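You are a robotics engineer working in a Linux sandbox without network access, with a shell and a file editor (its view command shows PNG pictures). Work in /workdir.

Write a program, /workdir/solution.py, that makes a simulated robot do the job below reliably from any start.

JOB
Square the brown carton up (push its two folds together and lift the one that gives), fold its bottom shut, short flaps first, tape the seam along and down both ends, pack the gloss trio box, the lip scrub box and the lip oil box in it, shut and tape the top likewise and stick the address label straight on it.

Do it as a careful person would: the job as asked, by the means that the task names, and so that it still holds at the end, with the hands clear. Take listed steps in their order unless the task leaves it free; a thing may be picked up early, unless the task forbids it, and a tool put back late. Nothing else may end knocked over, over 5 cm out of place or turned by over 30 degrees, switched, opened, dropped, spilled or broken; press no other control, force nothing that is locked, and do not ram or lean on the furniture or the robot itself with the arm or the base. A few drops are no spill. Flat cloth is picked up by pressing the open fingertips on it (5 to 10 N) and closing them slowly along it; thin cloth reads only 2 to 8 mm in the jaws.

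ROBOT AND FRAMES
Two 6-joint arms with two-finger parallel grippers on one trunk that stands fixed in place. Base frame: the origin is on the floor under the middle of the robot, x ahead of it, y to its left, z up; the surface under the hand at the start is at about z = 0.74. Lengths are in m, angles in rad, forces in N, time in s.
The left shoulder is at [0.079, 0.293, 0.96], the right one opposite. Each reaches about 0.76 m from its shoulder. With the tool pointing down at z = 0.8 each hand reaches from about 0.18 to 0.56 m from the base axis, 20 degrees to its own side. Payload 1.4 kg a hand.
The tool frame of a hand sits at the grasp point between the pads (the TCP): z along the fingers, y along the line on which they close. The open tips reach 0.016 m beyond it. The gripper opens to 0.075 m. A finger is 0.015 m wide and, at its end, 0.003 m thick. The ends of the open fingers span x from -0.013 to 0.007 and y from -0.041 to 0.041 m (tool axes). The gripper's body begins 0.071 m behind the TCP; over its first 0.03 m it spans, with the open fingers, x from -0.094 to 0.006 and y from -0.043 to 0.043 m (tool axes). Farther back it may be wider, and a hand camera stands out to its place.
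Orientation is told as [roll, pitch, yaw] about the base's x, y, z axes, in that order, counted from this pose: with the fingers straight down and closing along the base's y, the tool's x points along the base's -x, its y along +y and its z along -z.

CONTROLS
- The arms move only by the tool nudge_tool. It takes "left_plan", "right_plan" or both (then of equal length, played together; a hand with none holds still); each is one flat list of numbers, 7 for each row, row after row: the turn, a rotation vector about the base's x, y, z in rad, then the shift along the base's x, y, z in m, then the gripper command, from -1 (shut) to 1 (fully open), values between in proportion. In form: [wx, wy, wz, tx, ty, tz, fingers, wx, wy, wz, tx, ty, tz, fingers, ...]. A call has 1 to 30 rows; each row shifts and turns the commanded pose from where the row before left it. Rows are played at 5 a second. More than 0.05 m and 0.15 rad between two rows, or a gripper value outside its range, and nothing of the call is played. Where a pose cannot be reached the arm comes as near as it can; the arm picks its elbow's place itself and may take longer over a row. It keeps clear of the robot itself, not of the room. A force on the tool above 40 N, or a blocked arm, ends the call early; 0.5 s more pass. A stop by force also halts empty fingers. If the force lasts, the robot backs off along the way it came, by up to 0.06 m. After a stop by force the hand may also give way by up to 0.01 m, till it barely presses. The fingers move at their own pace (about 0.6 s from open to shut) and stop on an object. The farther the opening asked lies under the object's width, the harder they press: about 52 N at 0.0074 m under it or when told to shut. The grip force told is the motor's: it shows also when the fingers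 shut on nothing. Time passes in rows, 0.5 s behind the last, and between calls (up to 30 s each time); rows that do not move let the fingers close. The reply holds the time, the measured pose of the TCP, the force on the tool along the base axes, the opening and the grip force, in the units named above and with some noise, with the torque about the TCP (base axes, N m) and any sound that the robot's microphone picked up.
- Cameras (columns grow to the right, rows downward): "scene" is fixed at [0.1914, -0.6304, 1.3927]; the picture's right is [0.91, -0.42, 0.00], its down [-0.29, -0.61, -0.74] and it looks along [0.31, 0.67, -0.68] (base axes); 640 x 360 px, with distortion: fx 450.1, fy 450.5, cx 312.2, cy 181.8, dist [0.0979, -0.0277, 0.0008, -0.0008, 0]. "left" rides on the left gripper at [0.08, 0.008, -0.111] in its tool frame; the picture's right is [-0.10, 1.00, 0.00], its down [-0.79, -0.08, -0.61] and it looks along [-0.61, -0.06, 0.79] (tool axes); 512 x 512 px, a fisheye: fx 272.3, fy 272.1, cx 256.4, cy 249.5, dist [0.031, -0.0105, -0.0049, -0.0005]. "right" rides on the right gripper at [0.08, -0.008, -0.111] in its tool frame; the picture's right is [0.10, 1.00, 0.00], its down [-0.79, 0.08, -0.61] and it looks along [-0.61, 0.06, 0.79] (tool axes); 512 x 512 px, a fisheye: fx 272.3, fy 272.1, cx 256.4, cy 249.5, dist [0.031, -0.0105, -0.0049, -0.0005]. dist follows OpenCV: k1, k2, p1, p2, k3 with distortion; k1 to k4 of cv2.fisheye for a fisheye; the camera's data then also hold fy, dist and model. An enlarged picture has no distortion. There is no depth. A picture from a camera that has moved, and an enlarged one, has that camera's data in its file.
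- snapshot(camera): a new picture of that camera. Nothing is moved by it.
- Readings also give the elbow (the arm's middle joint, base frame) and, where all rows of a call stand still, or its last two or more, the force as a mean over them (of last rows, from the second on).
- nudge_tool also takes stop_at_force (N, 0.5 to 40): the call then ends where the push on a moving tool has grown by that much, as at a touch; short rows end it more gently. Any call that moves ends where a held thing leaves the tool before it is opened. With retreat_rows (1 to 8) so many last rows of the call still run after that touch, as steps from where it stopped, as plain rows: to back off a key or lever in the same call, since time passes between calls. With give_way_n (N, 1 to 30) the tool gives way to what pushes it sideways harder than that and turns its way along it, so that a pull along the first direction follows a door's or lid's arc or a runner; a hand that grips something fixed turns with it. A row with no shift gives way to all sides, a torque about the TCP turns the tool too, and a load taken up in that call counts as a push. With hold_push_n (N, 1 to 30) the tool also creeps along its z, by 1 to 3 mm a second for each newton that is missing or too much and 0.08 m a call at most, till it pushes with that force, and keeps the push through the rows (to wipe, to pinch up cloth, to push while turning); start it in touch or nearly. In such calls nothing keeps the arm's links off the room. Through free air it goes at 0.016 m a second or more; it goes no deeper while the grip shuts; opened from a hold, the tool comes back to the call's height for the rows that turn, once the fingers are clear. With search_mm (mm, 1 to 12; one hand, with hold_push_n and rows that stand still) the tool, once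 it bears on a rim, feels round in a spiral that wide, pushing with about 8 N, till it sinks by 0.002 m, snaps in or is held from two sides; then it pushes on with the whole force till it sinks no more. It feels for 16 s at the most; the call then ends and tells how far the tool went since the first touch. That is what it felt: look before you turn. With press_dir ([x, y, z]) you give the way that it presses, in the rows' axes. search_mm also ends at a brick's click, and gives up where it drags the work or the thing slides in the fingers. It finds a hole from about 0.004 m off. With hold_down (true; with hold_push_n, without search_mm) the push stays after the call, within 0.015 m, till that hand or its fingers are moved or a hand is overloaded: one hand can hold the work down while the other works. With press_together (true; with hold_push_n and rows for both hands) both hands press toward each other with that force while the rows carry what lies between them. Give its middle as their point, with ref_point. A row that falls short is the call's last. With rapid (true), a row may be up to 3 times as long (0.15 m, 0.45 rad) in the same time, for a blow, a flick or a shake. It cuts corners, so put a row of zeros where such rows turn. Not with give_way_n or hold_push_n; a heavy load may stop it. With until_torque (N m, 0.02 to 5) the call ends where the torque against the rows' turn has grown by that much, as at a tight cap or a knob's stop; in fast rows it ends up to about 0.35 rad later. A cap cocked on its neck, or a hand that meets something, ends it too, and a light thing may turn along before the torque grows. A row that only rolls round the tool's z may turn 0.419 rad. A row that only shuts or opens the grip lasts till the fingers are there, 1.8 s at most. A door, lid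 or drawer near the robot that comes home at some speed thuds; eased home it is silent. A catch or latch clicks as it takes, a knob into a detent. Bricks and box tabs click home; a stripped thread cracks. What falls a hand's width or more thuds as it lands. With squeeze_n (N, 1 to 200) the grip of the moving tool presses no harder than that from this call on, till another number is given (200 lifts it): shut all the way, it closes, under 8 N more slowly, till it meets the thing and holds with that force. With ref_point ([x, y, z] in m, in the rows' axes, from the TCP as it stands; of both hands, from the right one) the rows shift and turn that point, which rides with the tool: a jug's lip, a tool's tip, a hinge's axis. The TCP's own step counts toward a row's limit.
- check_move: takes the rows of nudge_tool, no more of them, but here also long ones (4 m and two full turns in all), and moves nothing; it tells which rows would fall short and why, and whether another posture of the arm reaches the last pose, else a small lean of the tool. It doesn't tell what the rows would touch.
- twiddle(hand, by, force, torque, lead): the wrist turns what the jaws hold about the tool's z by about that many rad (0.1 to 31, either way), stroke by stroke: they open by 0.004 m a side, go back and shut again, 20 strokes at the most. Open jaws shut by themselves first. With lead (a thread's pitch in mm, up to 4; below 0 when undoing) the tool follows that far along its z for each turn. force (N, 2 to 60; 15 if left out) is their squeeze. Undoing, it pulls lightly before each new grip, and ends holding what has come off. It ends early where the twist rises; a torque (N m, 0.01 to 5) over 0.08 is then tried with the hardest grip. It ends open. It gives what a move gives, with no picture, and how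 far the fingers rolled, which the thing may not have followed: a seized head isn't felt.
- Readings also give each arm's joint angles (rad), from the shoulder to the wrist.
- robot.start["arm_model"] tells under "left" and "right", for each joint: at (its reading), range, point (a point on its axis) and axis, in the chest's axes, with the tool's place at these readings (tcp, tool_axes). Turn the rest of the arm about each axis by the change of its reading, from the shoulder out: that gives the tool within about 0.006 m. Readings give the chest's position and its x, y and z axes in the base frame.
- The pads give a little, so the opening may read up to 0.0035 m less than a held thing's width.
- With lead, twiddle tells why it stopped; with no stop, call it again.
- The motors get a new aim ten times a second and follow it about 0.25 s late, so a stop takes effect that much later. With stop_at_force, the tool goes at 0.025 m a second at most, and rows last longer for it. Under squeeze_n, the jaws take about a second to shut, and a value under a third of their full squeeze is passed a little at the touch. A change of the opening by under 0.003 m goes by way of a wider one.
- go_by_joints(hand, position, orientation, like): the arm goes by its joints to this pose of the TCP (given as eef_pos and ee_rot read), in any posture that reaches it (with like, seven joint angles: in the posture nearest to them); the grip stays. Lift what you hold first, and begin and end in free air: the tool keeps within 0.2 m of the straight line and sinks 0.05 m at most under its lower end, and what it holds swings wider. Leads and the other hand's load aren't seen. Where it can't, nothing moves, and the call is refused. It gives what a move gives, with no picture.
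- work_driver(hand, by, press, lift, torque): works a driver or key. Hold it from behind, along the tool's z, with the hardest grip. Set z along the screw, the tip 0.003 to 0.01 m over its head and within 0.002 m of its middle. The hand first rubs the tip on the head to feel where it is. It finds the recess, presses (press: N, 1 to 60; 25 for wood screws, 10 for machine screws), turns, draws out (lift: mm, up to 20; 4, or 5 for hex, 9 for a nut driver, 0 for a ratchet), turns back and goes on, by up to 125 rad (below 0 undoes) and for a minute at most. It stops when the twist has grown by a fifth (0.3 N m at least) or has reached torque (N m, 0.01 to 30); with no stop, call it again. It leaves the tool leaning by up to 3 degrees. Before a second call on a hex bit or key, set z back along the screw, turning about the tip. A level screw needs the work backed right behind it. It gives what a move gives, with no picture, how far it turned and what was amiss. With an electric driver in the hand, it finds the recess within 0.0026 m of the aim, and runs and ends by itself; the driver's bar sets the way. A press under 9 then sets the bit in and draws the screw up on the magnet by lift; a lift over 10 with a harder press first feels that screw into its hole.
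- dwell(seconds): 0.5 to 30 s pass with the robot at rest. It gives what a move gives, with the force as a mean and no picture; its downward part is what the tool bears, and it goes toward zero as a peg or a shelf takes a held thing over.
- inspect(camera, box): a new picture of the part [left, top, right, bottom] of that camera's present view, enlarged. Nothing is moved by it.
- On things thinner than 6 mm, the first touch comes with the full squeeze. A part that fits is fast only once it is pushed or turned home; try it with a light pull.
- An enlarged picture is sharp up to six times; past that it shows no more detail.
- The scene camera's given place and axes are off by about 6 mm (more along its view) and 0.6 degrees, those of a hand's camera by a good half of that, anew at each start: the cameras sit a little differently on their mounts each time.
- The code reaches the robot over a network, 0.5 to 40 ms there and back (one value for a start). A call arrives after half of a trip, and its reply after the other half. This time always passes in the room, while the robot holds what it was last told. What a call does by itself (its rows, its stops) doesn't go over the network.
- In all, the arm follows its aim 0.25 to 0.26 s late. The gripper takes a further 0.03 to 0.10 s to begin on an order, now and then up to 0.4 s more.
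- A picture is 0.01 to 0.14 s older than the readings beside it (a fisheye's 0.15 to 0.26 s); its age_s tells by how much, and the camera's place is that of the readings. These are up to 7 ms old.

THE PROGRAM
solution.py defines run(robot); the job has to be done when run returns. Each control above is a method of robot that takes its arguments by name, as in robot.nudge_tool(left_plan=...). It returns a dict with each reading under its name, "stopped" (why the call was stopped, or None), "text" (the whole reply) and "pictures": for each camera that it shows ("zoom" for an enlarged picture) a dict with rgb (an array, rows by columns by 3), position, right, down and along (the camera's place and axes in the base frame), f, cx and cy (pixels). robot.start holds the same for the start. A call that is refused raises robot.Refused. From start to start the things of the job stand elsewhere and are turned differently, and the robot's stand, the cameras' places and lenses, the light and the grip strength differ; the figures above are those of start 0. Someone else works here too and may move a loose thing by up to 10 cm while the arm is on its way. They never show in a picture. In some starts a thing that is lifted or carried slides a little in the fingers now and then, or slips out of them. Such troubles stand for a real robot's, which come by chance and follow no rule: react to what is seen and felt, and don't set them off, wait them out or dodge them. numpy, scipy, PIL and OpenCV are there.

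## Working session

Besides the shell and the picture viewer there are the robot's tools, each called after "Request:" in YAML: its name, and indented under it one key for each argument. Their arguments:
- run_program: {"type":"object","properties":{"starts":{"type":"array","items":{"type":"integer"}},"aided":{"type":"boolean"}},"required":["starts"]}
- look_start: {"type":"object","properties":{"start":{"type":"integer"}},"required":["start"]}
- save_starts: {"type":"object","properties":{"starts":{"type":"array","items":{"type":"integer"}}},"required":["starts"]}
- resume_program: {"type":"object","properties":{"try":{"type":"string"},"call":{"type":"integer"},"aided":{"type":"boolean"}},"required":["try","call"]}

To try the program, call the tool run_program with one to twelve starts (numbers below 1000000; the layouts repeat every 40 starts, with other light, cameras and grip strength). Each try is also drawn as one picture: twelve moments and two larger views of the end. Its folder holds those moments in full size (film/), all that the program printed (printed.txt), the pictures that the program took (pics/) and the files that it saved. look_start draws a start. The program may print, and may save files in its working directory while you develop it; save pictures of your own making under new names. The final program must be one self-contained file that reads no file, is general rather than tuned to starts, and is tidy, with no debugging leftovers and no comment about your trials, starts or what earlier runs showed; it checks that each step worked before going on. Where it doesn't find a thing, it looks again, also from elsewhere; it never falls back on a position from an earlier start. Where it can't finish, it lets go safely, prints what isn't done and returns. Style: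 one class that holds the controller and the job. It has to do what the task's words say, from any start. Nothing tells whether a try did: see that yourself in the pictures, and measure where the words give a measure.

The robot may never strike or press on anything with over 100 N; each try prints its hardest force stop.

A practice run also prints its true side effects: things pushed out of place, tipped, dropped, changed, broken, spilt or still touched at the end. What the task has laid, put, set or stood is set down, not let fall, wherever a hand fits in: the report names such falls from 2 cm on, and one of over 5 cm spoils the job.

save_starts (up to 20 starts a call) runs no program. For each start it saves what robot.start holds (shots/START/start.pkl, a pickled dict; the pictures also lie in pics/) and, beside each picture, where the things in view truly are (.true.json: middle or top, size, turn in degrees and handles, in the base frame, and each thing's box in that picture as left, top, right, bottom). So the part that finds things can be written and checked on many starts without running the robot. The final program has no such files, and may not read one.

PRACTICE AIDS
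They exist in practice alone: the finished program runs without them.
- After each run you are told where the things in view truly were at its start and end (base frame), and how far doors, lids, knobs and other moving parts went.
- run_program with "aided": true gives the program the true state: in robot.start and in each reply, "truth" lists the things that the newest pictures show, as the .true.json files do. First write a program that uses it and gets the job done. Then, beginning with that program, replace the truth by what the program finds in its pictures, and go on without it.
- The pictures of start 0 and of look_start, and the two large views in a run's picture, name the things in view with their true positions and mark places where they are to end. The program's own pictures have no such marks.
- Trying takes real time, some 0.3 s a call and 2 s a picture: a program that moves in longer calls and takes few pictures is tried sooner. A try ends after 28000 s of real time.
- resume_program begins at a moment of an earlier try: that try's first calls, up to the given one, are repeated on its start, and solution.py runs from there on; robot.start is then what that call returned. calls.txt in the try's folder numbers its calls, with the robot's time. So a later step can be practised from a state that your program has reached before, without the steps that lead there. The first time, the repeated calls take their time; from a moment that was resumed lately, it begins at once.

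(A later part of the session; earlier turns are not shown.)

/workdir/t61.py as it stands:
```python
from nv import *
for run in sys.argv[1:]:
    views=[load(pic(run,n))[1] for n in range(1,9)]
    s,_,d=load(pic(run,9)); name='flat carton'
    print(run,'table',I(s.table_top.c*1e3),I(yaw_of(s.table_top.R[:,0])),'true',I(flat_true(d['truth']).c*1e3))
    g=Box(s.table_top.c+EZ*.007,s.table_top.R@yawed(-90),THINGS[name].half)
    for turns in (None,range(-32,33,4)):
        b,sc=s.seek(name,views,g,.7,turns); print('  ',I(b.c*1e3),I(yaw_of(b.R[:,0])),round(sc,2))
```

```bash
cd /workdir && sed -n 400,834p src/e_job.py
```

```text
        for h in HANDS:
            inward = self.flap_axes(kind, h, 0)[0]
            along = np.cross(EZ, inward)
            away = along * np.sign(along @ (self.carton.c - ARMS[h].root))
            options[h] = [R for k in (0, .6, 1.2) for R in fan(inward * .9 + away * k - EZ, along, (13,), (0, 180, 30, -30, 150, 210))]
        Rs = self.choose_pair(options, path, ('carton upper ' + kind,))
        self.meet({h: ready(h, Rs[h]) if h == upright[0] else back(h, Rs[h], .025) for h in HANDS})
        for h in upright:
            other, R, size, angle = OTHER[h], Rs[h], usual, -6
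            self.move({h: ready(h, R), other: back(other, Rs[other], .025)})
            self.settle(*HANDS)
            bias = dict(self.bias)
            self.move({h: push(h, R, 0), other: back(other, Rs[other])}, .06)
            for rounds in range(1, 10):
                aim = min(angle + 20, 90)
                inward, face = self.flap_axes(kind, h, aim)
                force = size * (face - mix(EZ, inward, aim) * .15 * cos(aim))
                self.move({h: push(h, R, aim, 0, force), other: back(other, Rs[other], 0, -inward * (force @ inward))}, .05)
                lag = (self.lag(h) - inward * (self.lag(other) @ inward)) @ face
                size, angle = np.clip(size + 150 * lag, usual * .5, usual * 1.6), np.clip(aim - lag / .064 / DEG, 0, aim + 5)
                if aim == 90 and angle > 79 or angle < 8 * (rounds - 2):
                    break
                self.trim(h, [face])
                self.trim(other, [inward])
            self.wait(4 if angle > 70 else .5)
            self.bias = bias
            back_off = [push(h, R, 65, 0, size * .3 * self.flap_axes(kind, h, 65)[1]), push(h, R, 40, .005)] if angle > 40 else []
            back_off += [push(h, R, 15 * (angle > 15), .02, None, .07), push(h, R, 0, .025)]
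            self.move({h: back_off, other: [back(other, Rs[other])] * (len(back_off) - 1) + [back(other, Rs[other], .025)]}, .08)
            if angle < 70:
                return False
            self.set_flaps(kind, 50, [h])
        return True

    def spread_long_flaps(self):
        """Bends both long flaps a little outward, since one that leans inward locks the short flaps."""
        def pull(h, R, angle, out=0, size=0, radius=.064):
            face = self.flap_axes('long', h, angle)[1]
            return poke(self.flap_point('long', h, angle, -out, radius), R, -face, -size * face)

        def path(h, R):
            return [pull(h, R, 0, .025, 0, .11), pull(h, R, 0, .025), pull(h, R, -30)]

        u = self.carton.R[:, 0]
        options = {h: [R for lean in (0, 15, 30, 42) for R in fan(
            mix(-EZ, u * np.sign(u @ (self.carton.c - ARMS[h].root)), lean), u, (10,), (0, 180, 30, -30, 150, 210))] for h in HANDS}
        Rs = self.choose_pair(options, path, ('carton upper long',))
        self.meet({h: path(h, Rs[h])[0] for h in HANDS})
        self.move({h: [pull(h, Rs[h], 0, .025), pull(h, Rs[h], 0), pull(h, Rs[h], -15, 0, 4.5), pull(h, Rs[h], -30, 0, 7)]
                   for h in HANDS}, .05)
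        self.wait(3)
        self.move({h: [pull(h, Rs[h], -15, 0, 2)] + path(h, Rs[h])[1::-1] for h in HANDS}, .06)
        self.set_flaps('long', -8)
        self.see_carton()

    def sink_short_flaps(self):
        """Presses both short flaps far into the carton, so that they spring back no farther than level."""
        def push(h, option, angle, out=0, force=None):
            steeper = np.cross(self.flap_axes('short', h, 0)[0], -EZ) * np.interp(angle, (110, 160), (0, 13)) * DEG
            way = self.flap_way('short', h, turn(steeper) @ option[0], angle, out, force, .062)
            return shifted(way, self.carton.R[:, 1] * option[1])

        options, sizes = {}, {h: 6 for h in HANDS}
        for h in HANDS:
            inward = self.flap_axes('short', h, 0)[0]
            options[h] = list(product(fan(mix(-EZ, inward, 22) + self.carton.R[:, 1] * .1, -inward, (10,)), (0, -.035)))
        chosen = self.choose_pair(options, lambda h, option: [push(h, option, angle) for angle in (20, 90, 115, 140, 155)],
                                  ('carton upper short',), .01)
        self.meet({h: push(h, chosen[h], 30, .02) for h in HANDS})
        for angle in (45, 60, 75, 90, 105, 120, 135, 147, 158):
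            faces = {h: self.flap_axes('short', h, angle)[1] for h in HANDS}
            share = min((angle - 45) / 40, 1)
            self.move({h: push(h, chosen[h], angle, 0, share * sizes[h] * faces[h]) for h in HANDS}, .04)
            for h in HANDS:
                sizes[h] = np.clip(sizes[h] + 200 * share * self.lag(h) @ faces[h], 3, 12)
                self.trim(h, [faces[h]])
        self.wait(10)
        self.move({h: [push(h, chosen[h], angle, out, size * self.flap_axes('short', h, angle)[1]) for angle, out, size in
                       ((135, 0, 4), (112, 0, 2), (85, 0, 0), (50, .02, 0), (20, .03, 0))] for h in HANDS}, .07)
        self.set_flaps('short', 90)

    def fold_short_flaps(self):
        if self.carton.flaps[0, 2:].max() > 6 or abs(self.carton.skew) > 9:
            self.place_carton('long flaps')
            self.spread_long_flaps()
        self.place_carton('short flaps')
        if not self.fold_pair('short', 6):
            self.see_carton()
            self.place_carton('long flaps')
            self.spread_long_flaps()
            raise Trouble('a short flap does not go down')
        for _ in range(2):
            self.sink_short_flaps()
            self.see_carton(flaps=(10, 10, 3, 3))
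            if self.carton.flaps[0, :2].min() > 86:
                return
        if self.carton.flaps[0, :2].min() < 78:
            raise Trouble('the short flaps do not stay down')

    def fold_long_flaps(self):
        if self.carton.flaps[0, 2:].max() < 20:
            if self.carton.flaps[0, :2].min() < 78:
                self.fold_short_flaps()
            self.place_carton('long flaps')
        if not self.fold_pair('long', 9):
            raise Trouble('a long flap does not go down')
        self.see_carton(flaps=(3, 3, 10, 10))
        if self.carton.flaps[0, 2:].min() < 38:
            raise Trouble('the long flaps spring back too far')

    # ------------------------------------------------------------ taping

    def shift_gun(self, *goals):
        """Carries the gun to a goal, else to where it can be taken either way round; out of reach, it is drawn nearer."""
        gun, root, grasps = self.room['tape gun'], ARMS['right'].root, gun_grasps(1) + gun_grasps(-1)
        azimuth = yaw_of(gun.c - root) - 6
        R = yawed(azimuth + 78)
        wish = root + heading(azimuth) * min(length((gun.c - root)[:2]), .41) + R[:, 0] * .045
        spot = self.free_spot(wish, np.c_[GUN_BALLS[:, :3] @ R.T, GUN_BALLS[:, 3] + .03], .07, ('tape gun',))
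        for goal in (*goals, Box(at_height(spot, gun.c[2]), R, gun.half)):
            if self.ease_of('right', 'tape gun', grasps, goal) > 0:
                self.pick('right', 'tape gun', grasps, goal)
                return self.put('right', goal)
        self.rake('right', 'tape gun')

    def take_gun(self):
        """Takes the gun as it is held for taping, first moving it on the table if that grasp is out of reach."""
        for tries in range(6):
            self.locate('tape gun', 'right')
            if self.ease_of('right', 'tape gun', gun_grasps(-1)) > (.1 if tries else .3):
                return self.pick('right', 'tape gun', gun_grasps(-1))
            self.shift_gun()
        raise Trouble('the tape gun does not come within reach')

    def put_gun_back(self):
        for _ in range(7):
            if apart(self.locate('tape gun', 'right'), self.gun_home) < .03:
                return self.rest('right')
            self.shift_gun(self.gun_home)
        raise Trouble('the tape gun does not come back to its place')

    def gun_way(self, along, over, pitch, force=None):
        """The roller that far along the seam from its middle and over the carton's top, the gun's nose pitched down."""
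        ahead, grasp = -self.carton.R[:, 0], self.held['right'].grasp
        nose, up = -mix(ahead, EZ, pitch), mix(EZ, -ahead, pitch)
        return tip(self.carton.c + ahead * along + EZ * (TOP + over), np.c_[nose, up, np.cross(nose, up)] @ grasp.R, -1,
                   force, (ROLLER - grasp.p) @ grasp.R)

    def beside_gun(self, options, way_of, places):
        """The option for the left hand that leaves most room for the gun at these places."""
        return self.choose_pair({'left': options, 'right': [None]}, lambda h, option: [
            way_of(option) if h == 'left' else self.gun_way(*place) for place in places], ('carton',))['left']

    def hold_long_flaps(self):
        """Presses both long flaps shut with the open left hand, near the seam's far end."""
        u, f, _ = self.carton.R.T
        p = self.carton.c + EZ * TOP - u * .06
        R = self.beside_gun([frame_zy(mix(-EZ, u, lean), f * k) for lean in (40, 35, 45, 30) for k in (1, -1)],
                            lambda R: tip(p + EZ * .004, R, .3), [(-.07, .012, 76), (-.025, .012, 80)])
        self.arrive('left', tip(p + EZ * .075, R, 1))
        hold = tip(p + EZ * .004, R, .3, -EZ * 16)
        self.move({'left': [tip(p + EZ * .045, R, 1), tip(p + EZ * .025, R, .6, -EZ * 10), hold]}, .03)
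        if self.lag('left')[2] < -.014:
            raise Trouble('the long flaps do not go down')
        self.set_flaps('long', 90)
        return hold

    def hold_beside_seam(self):
        """Takes the left hand off the seam's far end and sets it beside the part that is taped."""
        u, f, _ = self.carton.R.T
        self.move({'left': [shifted(self.wanted('left'), shift) for shift in (-u * .01, EZ * .03 - u * .045)]}, .05)
        p = self.carton.c + EZ * TOP + f * .06 + u * .03
        R = self.beside_gun(fan(u * .5 - f * .5 - EZ, f), lambda R: poke(p, R, -EZ),
                            [(-.025, .012, 80), (.03, .012, 62), (.07, .012, 47), (.113, .012, 40), (.125, -.05, 50)])
        self.arrive('left', poke(p + EZ * .03, R, -EZ))
        hold = poke(p, R, -EZ, -EZ * 10)
        self.move({'left': [poke(p, R, -EZ), hold]}, .04)
        return hold

    def roll_on(self, hold, along, over, pitch, push=None, pull=0):
        """One step with the gun, pushing against the carton and pulling on the tape; tells where the roller has got to."""
        ahead = -self.carton.R[:, 0]
        force = np.zeros(3) + pull + (0 if push is None else push)
        way = self.gun_way(along, over, pitch, force)
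        self.move({'right': way, 'left': hold._replace(force=hold.force - ahead * max(force @ ahead, force @ ahead / 2))}, .04, .3)
        self.check_hold('right')
        lag = self.lag('right', way.at)
        if length(lag) > .045:
            raise Trouble('the tape gun is held up')
        self.trim('right', [] if push is None else [unit(push)], way.at)
        return along - lag @ ahead, over - lag[2]

    def lay_tape(self):
        """Rolls the tape up one end, along the seam and down the other end, and cuts it."""
        ahead, hold = -self.carton.R[:, 0], self.hold_long_flaps()
        for along in (-.165, -.15, -.138):
            self.roll_on(hold, along, -.043, 72)
        wall = -.1255
        for _ in range(3):
            wall = self.roll_on(hold, wall, -.044, 72, ahead * 7)[0]
        for over, push in ((-.033, 7), (-.023, 7), (-.013, 7), (-.003, 4)):
            self.roll_on(hold, wall, over, 72, ahead * push, EZ * 1.2)
        for past in (.021, .025, .03):
            self.roll_on(hold, wall, .01, 72, ahead, EZ * 2)
            self.roll_on(hold, wall + .004, .02, 72, None, EZ + ahead * .5)
            self.roll_on(hold, wall + past - .004, .018, 72, None, ahead)
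            if self.roll_on(hold, wall + past, .012, 72, -EZ * 5, ahead * 1.5)[1] > 0:
                break
            self.roll_on(hold, wall, -.003, 72, ahead * 2, EZ * 1.2)
        else:
            raise Trouble('the roller does not get over the edge of the carton')
        for along, pitch in ((-.097, 74), (-.083, 75), (-.065, 77), (-.045, 79), (-.025, 80)):
            self.roll_on(hold, along + wall + .1255, .012, pitch, -EZ * 7, ahead * 1.5)
        hold = self.hold_beside_seam()
        for along, pitch in ((0, 72), (.028, 63), (.05, 54), (.07, 47), (.09, 42)):
            along, top = self.roll_on(hold, along + wall + .1255, .012, pitch, -EZ * 7, ahead * 1.5)
        for aim in np.arange(along + .006, wall + .265, .006):
            along, over = self.roll_on(hold, aim, top, 40, -EZ * np.interp(aim - wall, (.235, .26), (5, 7)), ahead * 1.5)
            if over < top - .009:
                break
        self.heard, least = '', along - .015
        for depth in (.024, .036, .048, .06):
            along, over = self.roll_on(hold, max(along, least), min(top - depth, over), 40, -ahead * 5, -EZ)
        for pitch in (48, 56, 64, 72):
            if 'snap' not in self.heard:
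                along, over = self.roll_on(hold, along, top - .06, pitch, -ahead * 3, -EZ)
        if 'snap' not in self.heard:
            raise Trouble('the tape is not cut')
        self.bias['right'] = np.zeros(6)
        self.move({'right': self.gun_way(along + .022, top - .058, 48)}, .06)
        self.move({'left': [self.wanted('left'), shifted(self.wanted('left'), EZ * .04)]})
        self.set_flaps('short', 90)
        self.rest('left')
        self.move({'right': [self.gun_way(along + .035, top - .045, 48), self.gun_way(along + .035, .05, 55)]}, .08)

    def tape(self):
        """Tapes the upper end, once more if the tape has gaps, and lays the gun down."""
        for tries in range(3):
            if self.carton.flaps[0, 2:].min() > 72:
                if self.is_taped():
                    break
                if self.passes > 1:
                    print('Not done: the tape has gaps.')
                    break
            self.rest('left')
            self.take_gun()
            self.go('right', self.gun_way(-.18, -.03, 72), .6)
            self.see_gun_in_hand()
            self.move({'right': self.gun_way(-.175, -.036, 72)}, .04)
            self.settle('right')
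            self.passes += 1
            self.lay_tape()
            self.put('right', self.held['right'].origin)
            self.see_carton([self.carton._replace(flaps=vec(STAGES[-2], self.carton.flaps[1]))], flaps=(.1, .1, 6, 6))
        else:
            raise Trouble('the tape does not hold')
        self.set_flaps('long', 90)
        if not tries:
            self.put_gun_back()
        self.passes = 0

    # ------------------------------------------------------------ packing and labelling

    def stow(self, name, grasp, off=None):
        """Lays the box that is held in the carton, or takes up one that lies `off` beside its place there and sets it right.

        The hand passes the flaps' rim with its broad palm first, then with its camera.
        """
        (c, R, _, _), across = self.carton, STOWAGE[name][0]
        lean_axis, rim = np.cross(unit(at_height(c - ARMS['left'].root, 0)), EZ), c[2] + .05 + FLAP

        def path(option):
            last = on(stowed(self.carton, name, option[1]), grasp, .02)
            return [Way(at_height(last.p + last.R[:, 0] * ahead - R[:, 1] * across * inward, max(rim + height, last.p[2])),
                        turn(lean_axis * option[0] * share * DEG) @ last.R, grasp.grip)
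                    for height, ahead, inward, share in ((.055, .01, .5, 1), (-.02, .02, .5, .5), (-.075, .02, .5, 0),
                                                         (-.088, -.008, .3, 0), (-.125, -.008, 0, 0))]

        option = self.choose('left', list(product((0, 10, 20, 30), symmetries(name))), path, ('carton', name))
        ways, goal = path(option), stowed(self.carton, name, option[1])
        self.arrive('left', ways[0], .6)
        self.check_hold('left')
        try:
            self.move({'left': ways[1:3]}, .08)
            if self.lag('left')[2] < -.014:
                raise Trouble('the hand meets the rim of the carton')
            self.trim('left')
            self.move({'left': ways[3:]}, .06)
            if self.lag('left')[2] < -.014:
                raise Trouble(f'the {name} meets something on its way down')
            if off is not None:
                box = goal._replace(c=goal.c + off)
                for lift, speed in ((.022, .06), (-.002, .03)):
                    self.trim('left')
                    self.move({'left': on(box, grasp, lift)}, speed)
                self.jaws('left', -1)
                self.hold('left', name, box, grasp)
            self.set_down('left', goal)
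        finally:
            ways = [way._replace(grip=None) for way in (*ways, on(goal, grasp, .02))]
            self.move({'left': [way for way in ways[:0:-1] if way.p[2] > self.pose('left').p[2]] + ways[:1]})

    def pack(self, name):
        """Lays a box in the carton; the one on top has to lie in the middle, so that the short flaps can pass it."""
        if length(self.room[name].c - self.carton.c) > .15 or self.see_packed(name) is None:
            self.place_carton('packing')
            self.rest('right')
            self.fetch(name)
            self.stow(name, self.held['left'].grasp)
        for tries in range(3):
            self.see_carton()
            if (off := self.see_packed(name)) is None:
                raise Trouble(f'the {name} is not seen in the carton')
            if tries == 2 or abs(off @ self.carton.R[:, 0] + .001) < .005:
                break
            self.rest('right')
            self.stow(name, grasps_on(name, (0,))[0]._replace(grip=opening(2 * THINGS[name].half[1] + .015)), off)
        del self.room[name]

    def label(self):
        """Takes the label off its feeder by the free end, lays it on the carton's top and presses it down."""
        self.rest('right')
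        feeder = self.locate('label feeder', 'left')

        def pinch(R, back, lift=0, grip=0):
            return tip(feeder.c + feeder.R @ (LABEL.c - EY * (.043 + back)) + EZ * lift, feeder.R @ R, grip)

        def lay(R, angle, lift=0):
            edge = place.c + place.R[:, 0] * .057
            return tip(edge + mix(-place.R[:, 0], EZ, angle) * .1 + EZ * lift, place.R @ yawed(-90) @ R, -1)

        place = Box(self.carton.c + self.carton.R @ vec(0, .032, TOP), self.carton.R, THINGS['label'].half)
        R = self.choose('left', [frame_zy(mix(EY, -EZ, pitch), EZ * k) for pitch in (27, 22, 33) for k in (1, -1)],
                        lambda R: [pinch(R, .04), pinch(R, 0), pinch(R, 0, .09), lay(R, 42, .05), lay(R, 5)],
                        ('label feeder', 'carton upper'))
        self.go('left', pinch(R, .045))
        self.move({'left': pinch(R, .03)}, .04)
        self.settle('left')
        self.move({'left': [pinch(R, 0), pinch(R, -.002, .007, -.5)]}, .03)
        self.jaws('left', -1)
        self.move({'left': [pinch(R, -back, lift, -1) for back, lift in ((.003, .02), (.01, .05), (.02, .09), (0, .15))]}, .04)
        self.move({'left': lay(R, 42, .06)}, .08, .4)
        self.settle('left')
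        for angle, lift in ((42, .015), (36, 0), (20, 0), (5, 0)):
            self.move({'left': lay(R, angle, lift)}, .03)
            self.trim('left', [] if lift else [EZ])
        u, f, _ = place.R.T
        Q = self.choose('right', fan(f * .5 - u * .3 - EZ, f), lambda Q: [
            poke(place.c + u * along + EZ * lift, Q, -EZ) for along, lift in ((.01, .04), (.01, 0), (.04, 0))], ('carton upper',))

        def dab(along, across):
            p = place.c + u * along + f * across
            return [poke(p + EZ * .02, Q, -EZ), poke(p, Q, -EZ), poke(p, Q, -EZ, -EZ * 6)]

        self.arrive('right', shifted(dab(.01, 0)[0], EZ * .02))
        self.move({'right': dab(.01, 0)}, .04)
        self.jaws('left', -.7)
        self.move({'left': [shifted(self.wanted('left'), shift) for shift in (-u * .03, EZ * .04 - u * .06)]}, .03)
        self.rest('left')
        last = dab(.01, 0)
        for spot in ((.042, .02), (.042, -.02), (-.012, -.02), (-.012, .02), (-.043, .02), (-.043, -.02)):
            self.move({'right': last[1::-1] + dab(*spot)}, .06, rest=2)
            last = dab(*spot)
        self.move({'right': last[1::-1] + [shifted(last[0], EZ * .03)]})
        self.check_label(place)

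    def check_label(self, place):
        self.room['label'] = place
        for h in ('right', 'left', 'right'):
            off = self.recognize('label', [self.look(h, corners(place), (0, 40), ['label'])])
            if off is not None and abs(wrap(yaw_of(self.room['label'].R[:, 0] @ place.R), 180)) < 5:
                return
        if off is None:
            raise Trouble('the label is not seen on the carton')
        print('Not done: the label does not lie straight.')

    # ------------------------------------------------------------ the job

    def steps(self):
        def shut(end):
            return [(f"fold the {end}'s short flaps", self.fold_short_flaps), (f"fold the {end}'s long flaps", self.fold_long_flaps),
                    (f'tape the {end}', self.tape)]

        return [('find the things', self.survey), ('make room', self.make_room), ('square the carton up', self.square),
                ('stand the carton bottom up', self.stand_up), *shut('bottom'),
                ('turn the carton over', self.turn_over),
                *[(f'pack the {name}', lambda name=name: self.pack(name)) for name in BOXES], *shut('top'),
                ('put the tape gun back', self.put_gun_back), ('stick the label on', self.label)]

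    def withdraw(self):
        """Backs the hands off, puts back what they hold and brings them to rest."""
        for h in HANDS:
            with suppress(Trouble):
                self.check_hold(h)
            self.stay(h, -1 if self.held[h] else opening(self.width(h) + .012))
            p, R = self.pose(h)[:2]
            with suppress(Trouble):
                self.jaws(h, self.target[h].grip)
                if self.clearance(h, self.target[h].q, ignore=('arm',)) < .02:
                    self.move({h: Way(p + EZ * .04 - R[:, 2] * .03, R)}, .06)
        for h in sorted(HANDS, key=lambda h: bool(self.held[h])):
            for _ in range(3):
                with suppress(Trouble):
                    self.check_hold(h)
                    if self.held[h]:
                        self.put(h, self.held[h].origin)
                    self.rest(h)
                    break

    def attempt(self, name, step):
        for _ in range(7):
            try:
                step()
                return True
            except (Trouble, ValueError, self.robot.Refused) as trouble:
                print(f'Trying to {name}: {trouble}.')
            self.withdraw()
            if any(self.held.values()):
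                break
            if self.carton:
                with suppress(Trouble):
                    self.see_carton([self.carton._replace(flaps=vec(stage, self.carton.flaps[1])) for stage in STAGES], 6, 12)
        return False

    def work(self):
        steps = self.steps()
        while steps and self.attempt(*steps[0]):
            steps.pop(0)
        self.withdraw()
        if steps:
            print('Not done:', '; '.join(name for name, _ in steps))


def run(robot):
    Packer(robot).work()
```

```bash
cd /workdir && cat src/c_move.py
```

```text
class Packer:
    """The controller and the job."""

    def __init__(self, robot):
        self.robot, self.reading = robot, robot.start
        self.rng = np.random.default_rng(0)
        self.error = {h: np.zeros(18) for h in HANDS}
        self.arm = dict(ARMS)
        self.wood = {h: np.zeros(3) for h in HANDS}
        self.bias = {h: np.zeros(6) for h in HANDS}
        self.held = {h: None for h in HANDS}
        self.sent = {h: self.read_pose(h) for h in HANDS}
        self.target, self.mount = {}, {}
        for h in HANDS:
            self.stay(h, opening(self.width(h)))
        self.room = dict(FIXTURES)
        self.table_top = self.carton = self.gun_home = self.zone = None
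        self.spots, self.heard, self.passes = {}, '', 0

    # ------------------------------------------------------------ moving

    def read_pose(self, h):
        R = Rotation.from_euler('xyz', self.reading[h + '_ee_rot']).as_matrix() * vec(-1, 1, -1)
        return np.array(self.reading[h + '_eef_pos']), R

    def joints(self, h):
        return inverse(ARMS[h], *self.read_pose(h))[0] + self.error[h][:6]

    def pose(self, h):
        return Way(*forward(self.arm[h], self.joints(h))[:2])

    def wanted(self, h):
        return Way(*forward(self.arm[h], self.target[h].q)[:2])

    def lag(self, h, at=TIP):
        """How far the tool's point `at` has still to go to where it is wanted."""
        wanted, pose = self.wanted(h), self.pose(h)
        return wanted.p + wanted.R @ at - pose.p - pose.R @ at

    def width(self, h):
        return self.reading[h + '_grip_width']

    def stay(self, h, grip):
        """Makes the posture in which the arm stands its target."""
        self.target[h] = Target(self.joints(h), np.zeros(6), np.zeros(6), grip)
        self.bias[h] = np.zeros(6)

    def wait(self, seconds):
        self.reading = self.robot.dwell(seconds=seconds)

    def command_for(self, h, target):
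        """The pose to send so that the soft joints come to rest at the target and exert its wrench."""
        J, held, sag = jacobian(self.arm[h], target.q), self.held[h], 0
        if held:
            arm = forward(self.arm[h], target.q)[1] @ held.balls[:, :3].mean(0)
            sag = held.weight * np.r_[EZ, np.cross(arm, EZ)] @ J / STIFFNESS
            sag = sag * min(.045 / length(J[:3] @ sag), 1)
        friction = FRICTION * vec(1, 1 + 1.05 * max(np.sin(target.q[1]), -.3), 1, 1, 1, 1)
        extra = self.bias[h] + friction * target.side + target.wrench @ J / STIFFNESS + sag
        if held:
            extra = extra * min(.063 / length(J[:3] @ extra), 1)
        q = target.q - self.error[h][:6] + extra
        return forward(ARMS[h], np.clip(q, LIMITS[:, 0] + .005, LIMITS[:, 1] - .005))[:2]

    def trim(self, h, free=(), at=TIP):
        """Makes up for what the joints trail by, but not for a trail of the point `at` along the directions `free`."""
        target = self.target[h]
        error = target.q - self.joints(h)
        if len(free):
            J = jacobian(self.arm[h], target.q)
            N = np.array(free) @ (J[:3] + np.cross(J[3:].T, self.wanted(h).R @ at).T)
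            error = error - (N / STIFFNESS).T @ np.linalg.solve((N / STIFFNESS) @ N.T, N @ error)
        most = vec(4, 4, 4, 12, 12, 12) * DEG
        self.bias[h] = np.clip(self.bias[h] + .7 * error, -most, most)
        self.target[h] = target._replace(side=np.clip(target.side + error / (.4 * DEG), -1, 1))

    def settle(self, *hands):
        """Trims the arms till they stand where they are wanted."""
        for _ in range(4):
            off = [h for h in hands if length(self.lag(h)) > .004]
            for h in off:
                self.trim(h)
            if off:
                self.play([{h: self.target[h] for h in off}] * 2)

    @staticmethod
    def next_target(before, q, wrench, grip):
        return Target(q, np.clip(before.side + (q - before.q) / (.15 * DEG), -1, 1), wrench, grip)

    def rows_for(self, targets):
        """Up to a call's rows for the targets: each hand's numbers, the poses that they command, and the target's index."""
        rows, sent = [], {h: self.sent[h] for h in targets[0]}
        for i, target in enumerate(targets[:30]):
            step = {}
            for h in sent:
                p, R = self.command_for(h, target[h])
                step[h] = np.r_[turn_of(R @ sent[h][1].T), p - sent[h][0]]
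            n = int(max(max(length(x[:3]) / .149, length(x[3:]) / .0495) for x in step.values())) + 1
            if len(rows) + n > 30:
                break
            for _ in range(n):
                sent = {h: (sent[h][0] + x[3:] / n, turn(x[:3] / n) @ sent[h][1]) for h, x in step.items()}
                rows.append(({h: [*map(float, x / n), float(target[h].grip)] for h, x in step.items()}, sent, i))
        return rows

    def play(self, targets):
        """Sends a list of joint targets, one for each moving hand in each row.

        It goes on past a few rows that fall short, where an arm counts as blocked although it stands where it is wanted,
        and where the fingers only lose touch with a flap.
        """
        patience = 8
        while targets:
            rows = self.rows_for(targets)
            self.reading = self.robot.nudge_tool(**{h + '_plan': [x for row in rows for x in row[0][h]] for h in targets[0]})
            self.heard += ''.join(re.findall('heard: .*', self.reading['text']))
            stop = self.reading['stopped'] or ''
            short = dict(re.findall(r'(left|right) hand out of reach.*?row (\d+)', self.reading['text']))
            lost_touch = re.findall(r'row (\d+).*left the tool', stop) * all(load is None for load in self.held.values())
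            _, sent, i = rows[min(*map(int, [*short.values(), *lost_touch]), len(rows), 30) - 1]
            self.sent.update(sent)
            self.target.update(targets[i])
            if stop:
                self.sent = {h: self.read_pose(h) for h in HANDS}
                stands = 'blocked' in stop and all(length(self.lag(h)) < (.05 if self.held[h] else .02) for h in sent)
                if patience < 3 or not (stands or lost_touch):
                    for h in HANDS:
                        self.stay(h, self.target[h].grip)
                    raise Trouble(f'a move was stopped ({stop})')
                i, patience = i - (patience > 5), patience - 3
            for h in short:
                self.bias[h] = np.zeros(6)
                self.reconcile(h, 1)
            targets, patience = targets[i + 1:], patience - len(short)
            if patience < 0:
                raise Trouble('an arm cannot follow its way')

    def move(self, paths, speed=.1, spin=.6, rest=1):
        """Moves the hands together along straight lines through their waypoints."""
        paths = {h: path if isinstance(path, list) else [path] for h, path in paths.items()}
        now, targets, count = {h: self.target[h] for h in paths}, [], max(map(len, paths.values()))
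        for i in range(count):
            stretches, rows = {}, 1
            for h, path in paths.items():
                way, (p0, R0) = path[min(i, len(path) - 1)], forward(self.arm[h], now[h].q)[:2]
                p, R = p0 if way.p is None else way.p, R0 if way.R is None else way.R
                force = np.zeros(3) if way.force is None else way.force
                start, rotation = p0 + R0 @ way.at, turn_of(R @ R0.T)
                shift, change = p + R @ way.at - start, np.r_[force, np.cross(R @ way.at, force)] - now[h].wrench
                stretches[h] = way, start, shift, R0, rotation, now[h], change
                rows = max(rows, 5 * length(shift) / speed, 5 * length(rotation) / spin, length(change[:3]) / 4)
            for t in pace(rows, i == count - 1):
                for h, (way, start, shift, R0, rotation, first, change) in stretches.items():
                    R = turn(rotation * t) @ R0
                    q, margin = inverse(self.arm[h], start + shift * t - R @ way.at, R)
                    if margin < -4 * DEG:
                        raise Trouble(f'the {h} arm cannot reach a place on its way')
                    grip = first.grip if way.grip is None else way.grip
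                    now[h] = self.next_target(now[h], q, first.wrench + change * t, grip)
                targets.append(dict(now))
        self.play(targets + targets[-1:] * rest)

    def jaws(self, h, grip):
        self.play([{h: self.target[h]._replace(grip=grip)}] * 5)

    def balls(self, h, q=None, grip=None):
        target = self.target[h]
        return arm_balls(self.arm[h], target.q if q is None else q, target.grip if grip is None else grip,
                         self.held[h] and self.held[h].balls)

    def clearance(self, h, q, grip=None, ignore=(), touching=False):
        """Least distance of the arm in the postures q from the room and the other arm."""
        centres, radii = self.balls(h, q, grip)
        if touching:
            radii[FINGER_ENDS] = -1
        joints, t = forward(self.arm[h], q)[2], np.linspace(0, 1, 5)[:, None]
        boxes = [box for name, box in self.room.items() if not name.startswith(ignore)]
        gaps = [(box_gap(box, centres) - radii).min(-1) for box in boxes]
        gaps.append(ball_gap((centres[..., :-11, :], radii[:-11]), (joints[..., 1:2, :] * (1 - t) + joints[..., 2:3, :] * t, t[:, 0] * 0 + .052)))
        gaps.append(dot(joints[..., 4, :] - self.arm[h].root, heading(q[..., :1] / DEG)) - .08)
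        if 'arm' not in ignore:
            gaps.append(ball_gap((centres, radii), self.balls(OTHER[h])) - .01)
        return np.min(gaps, 0)

    def postures(self, h, paths):
        return inverse(self.arm[h], np.array([[way.p for way in path] for path in paths]),
                       np.array([[way.R for way in path] for path in paths]))

    def rate(self, h, paths, ignore=(), room=.015):
        """For each path: 1 where it keeps well off the joints' limits and the room, below 0 where it does not."""
        q, margin = self.postures(h, paths)
        score = np.minimum(margin.min(1) / (20 * DEG), 1)
        score[np.abs(np.diff(q, axis=1)).max((1, 2), initial=0) > 2.2] = -1
        some = score > 0
        if some.any():
            gap = self.clearance(h, q[some], paths[0][0].grip, ignore, True).min(1)
            score[some] = np.minimum(score[some], gap / room)
        return score

    def best_of(self, h, options, path_of, ignore=(), room=.015):
        """The best rating of an option's path, earlier options being preferred, and that option."""
        score = self.rate(h, [path_of(option) for option in options], ignore, room) - np.linspace(0, .3, len(options))
        return score.max(), options[score.argmax()]

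    def choose(self, h, options, path_of, ignore=(), room=.015):
        score, option = self.best_of(h, options, path_of, ignore, room)
        if score < -.45:
            raise Trouble(f'the {h} hand finds no room for its work')
        return option

    def rate_pair(self, options, path_of, ignore=(), room=.015):
        """The best rating of two paths that the hands follow together, and each hand's option for it."""
        kept, scores, balls = [], [], []
        for h in HANDS:
            paths = [path_of(h, option) for option in options[h]]
            score = self.rate(h, paths, ignore + ('arm',), room) - np.linspace(0, .3, len(paths))
            best = np.argsort(-score)[:30]
            kept.append([options[h][i] for i in best])
            scores.append(score[best])
            balls.append(self.balls(h, self.postures(h, [paths[i] for i in best])[0], paths[0][0].grip))
        gaps = np.array([ball_gap((centres, balls[0][1]), balls[1]).min(-1) for centres in balls[0][0]])
        worst = np.minimum(np.minimum.outer(*scores), gaps / .025)
        i, j = np.unravel_index(np.argmax(worst + .1 * np.add.outer(*scores)), worst.shape)
        return worst[i, j], {'left': kept[0][i], 'right': kept[1][j]}

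    def choose_pair(self, options, path_of, ignore=(), room=.015):
        score, chosen = self.rate_pair(options, path_of, ignore, room)
        if score < -.4:
            raise Trouble('the two hands find no room for their work')
        return chosen

    def route(self, h, goal, grip):
        """The postures by which the arm gets to the goal and keeps off everything; a load is carried low."""
        start, t = self.target[h].q, np.linspace(0, 1, 16)[:, None]
        ends = self.clearance(h, np.array([start, goal]), grip)

        def cost(*via):
            legs = list(zip((start, *via), (*via, goal)))
            q = np.concatenate([a + (b - a) * t for a, b in legs])
            p = forward(self.arm[h], q)[0]
            need = np.minimum(ends[0] + .3 * length(p - p[0]), ends[1] + .3 * length(p - p[-1])) - .003
            lack = (np.minimum(need, .03) - self.clearance(h, q, grip)).max()
            return max(lack, 0), sum(np.abs(b - a).max() for a, b in legs) + (5 * p[:, 2].max() if self.held[h] else 0)

        best, best_via = cost(), []
        for i in range(600):
            if best[0] == 0 and (i == 0 or i > (200 if self.held[h] else 50)):
                break
            if len(best_via) and i % 2:
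                around, spread = best_via, .3
            else:
                shares = vec(.5) if i % 4 else vec(.1, .9)
                around, spread = start + (goal - start) * shares[:, None] + vec(0, -.15, -.1, 0, 0, 0), 1
            via = around + spread * vec(.3, .35, .35, .35, .3, .15) * self.rng.normal(size=around.shape)
            via = np.clip(via, LIMITS[:, 0] + .25, LIMITS[:, 1] - .25)
            tried = cost(*via)
            if tried < best:
                best, best_via = tried, via
        if best[0] > .015:
            raise Trouble(f'the {h} arm finds no free way')
        return [*best_via, goal]

    def go(self, h, way, spin=.9):
        """Takes the hand through free air to the waypoint."""
        goal, margin = inverse(self.arm[h], way.p, way.R)
        if margin < -2 * DEG:
            raise Trouble(f'the {h} arm cannot reach its place')
        now, targets = self.target[h], []
        grip = now.grip if way.grip is None or self.held[h] else way.grip
        self.bias[h] = np.zeros(6)
        for q in self.route(h, goal, max(grip, now.grip)):
            q0 = now.q
            rows = max(5 * (np.abs(q - q0) * vec(1, 1, 1, .8, .8, .7)).max() / spin,
                       length(forward(self.arm[h], q)[0] - forward(self.arm[h], q0)[0]) / (.06 * spin), 1)
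            for t in pace(rows, q is goal):
                now = self.next_target(now, q0 + (q - q0) * t, np.zeros(6), grip)
                targets.append({h: now})
        self.play(targets + targets[-1:])
        self.reconcile(h, .1 if self.held[h] else .2)

    def reconcile(self, h, share):
        """Draws the record of the commanded pose, which rows only add to, toward the pose that the arm bears out."""
        (p, R), (p0, R0) = self.command_for(h, self.target[h]._replace(q=self.joints(h))), self.sent[h]
        self.sent[h] = p0 + share * (p - p0), turn(share * turn_of(R @ R0.T)) @ R0

    def meet(self, ways):
        """Takes the hands to their waypoints one after the other; the second makes way for the first if need be."""
        first, way = next(iter(ways.items()))
        if ball_gap(self.balls(first, inverse(self.arm[first], way.p, way.R)[0]), self.balls(OTHER[first])) < .03:
            self.rest(OTHER[first])
        for h, way in ways.items():
            self.go(h, way)
        self.settle(*ways)

    def arrive(self, h, way, spin=.9):
        self.go(h, way, spin)
        self.settle(h)
```

```bash
cd /workdir && grep -n "def best_match" -A32 src/ba_vision.py && cat ed.py && cat nv.py && time python3 t61.py 062_start425 062_start428 062_start418 062_start417; ls runs | tail -40 | tr '\n' ' '
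```

```text
100:def best_match(charts, cell, marks, yaws, allowed):
101-    """Score, cell and yaw at which the marks, coloured rectangles, stand out best in their charts."""
102-    best = (-9, 0, 0)
103-    for yaw in yaws:
104-        score = allowed - 1.
105-        for chart, (_, middle, half, framed) in zip(charts, marks):
106-            around = square_grid(int((length(np.abs(middle[:2]) + half) * 1.1 + .02) / cell), cell) @ yawed(yaw) - middle
107-            gap = np.maximum(np.abs(around[..., 0]) - half[0], np.abs(around[..., 1]) - half[1])
108-            inside, band = gap < 0, (gap > 0) & (gap < .012 + .1 * min(half))
109-            weights = (inside / inside.sum() - framed * band / band.sum()) / len(marks)
110-            score = score + cv2.filter2D(chart, -1, weights.astype(np.float32), borderType=cv2.BORDER_CONSTANT)
111-        best = max(best, (score.max(), score.argmax(), yaw))
112-    return best
113-
114-
115-def edge(a, b, side=EZ, kind=ANY, gap=.012):
116-    count = max(int(length(b - a) / gap + .5 + 1e-6), 1)
117-    same = np.ones((count, 1))
118-    return Edges(a + (b - a) * (np.arange(count)[:, None] + .5) / count, same * (b - a) / count, same * side,
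119-                 np.full(count, kind))
120-
121-
122-def circle(centre, radius, count):
123-    out = heading(np.linspace(0, 360, count, endpoint=False)[:, None])
124-    return Edges(centre + out * radius, np.cross(EZ, out) * radius * 4 / count, out, np.full(count, ANY))
125-
126-
127-def joined(edges):
128-    return Edges(*map(np.concatenate, zip(*edges)))
129-
130-
131-def placed(edges, c, R):
132-    return Edges(c + edges.points @ R.T, edges.steps @ R.T, edges.sides @ R.T, edges.kinds)
def sub(f, a, b, n=1):
    f='/workdir/src/'+{'a':'a_base','v':'ba_vision','t':'bb_things','m':'c_move','s':'d_see','j':'e_job','z':'z_dev'}[f]+'.py'
    s=open(f).read(); assert s.count(a)>=1, (f,a); assert n==0 or s.count(a)==1, ('many',f,a); open(f,'w').write(s.replace(a,b))
def cut(f, a, b, new):
    """replace from the start of a up to (not including) b"""
    f='/workdir/src/'+{'a':'a_base','v':'ba_vision','t':'bb_things','m':'c_move','s':'d_see','j':'e_job','z':'z_dev'}[f]+'.py'
    s=open(f).read(); assert s.count(a)==1,(a,s.count(a)); i=s.index(a); k=s.index(b,i+1); open(f,'w').write(s[:i]+new+s[k:])
"""dev helpers on the new sources"""
import sys,os,glob,pickle,json,re
SRC=''.join(open('/workdir/src/'+f).read() for f in sorted(os.listdir('/workdir/src')) if f[0] in 'abcdez' and f.endswith('.py'))
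exec(compile(SRC,'ALL','exec'))
from mont import mont
from fake import Fake
START=pickle.load(open('/workdir/shots/0/start.pkl','rb'))
def load(f,cls=None):
    """-> packer in the state of that picture, the view, the saved dict"""
    f=f[:-4] if f.endswith(('.png','.pkl')) else f
    d=unplain(pickle.load(open(f+'.pkl','rb'))); d['rgb']=cv2.imread(f+'.png')[:,:,::-1].copy(); im=np.log(d['rgb'].astype(np.float32)+8)
    im[np.unpackbits(d['blind']).reshape(512,512)>0]=np.nan; s=(cls or Dev)(Fake(START)); s.__dict__.update(d['state']); d['name']=f
    return s,d['view']._replace(image=im),d
def pic(run,n): return glob.glob(f'/workdir/runs/{run}/{n:03d}_?.png')[0]
def dots(im,cam,P,col=(0,255,0),k=1,r=.8):
    for q in project(cam,P): cv2.circle(im,tuple(np.round(((q+.5)*k-.5)*16).astype(int)),int(r*16),col,-1,cv2.LINE_AA,4)
062_start425 table 666,-132,740 0 true 532,-239,747
   546,-334,747 -14 0.41
   535,-263,747 -106 0.4
062_start428 table 612,-159,740 0 true 503,-220,747
   580,-301,747 -170 0.5
   525,-252,747 -78 0.43
062_start418 table 639,-150,740 2 true 505,-235,747
   590,-319,747 -172 0.46
   492,-204,747 -76 0.38
062_start417 table 701,-159,740 2 true 506,-255,747
   505,-246,747 -108 0.34
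   505,-246,747 -108 0.34
058_start259 058_start260 059_start243 059_start253 059_start255 059_start281 059_start292 059_start299 060_start283 060_start293 060_start295 060_start300 060_start321 060_start332 060_start335 060_start339 061_start361 061_start362 061_start364 061_start365 061_start367 061_start368 061_start370 061_start371 061_start372 061_start374 061_start375 061_start376 062_start417 062_start418 062_start419 062_start420 062_start421 062_start422 062_start423 062_start424 062_start425 062_start426 062_start427 062_start428 
real	0m8.617s
user	0m8.366s
sys	0m0.519s
```

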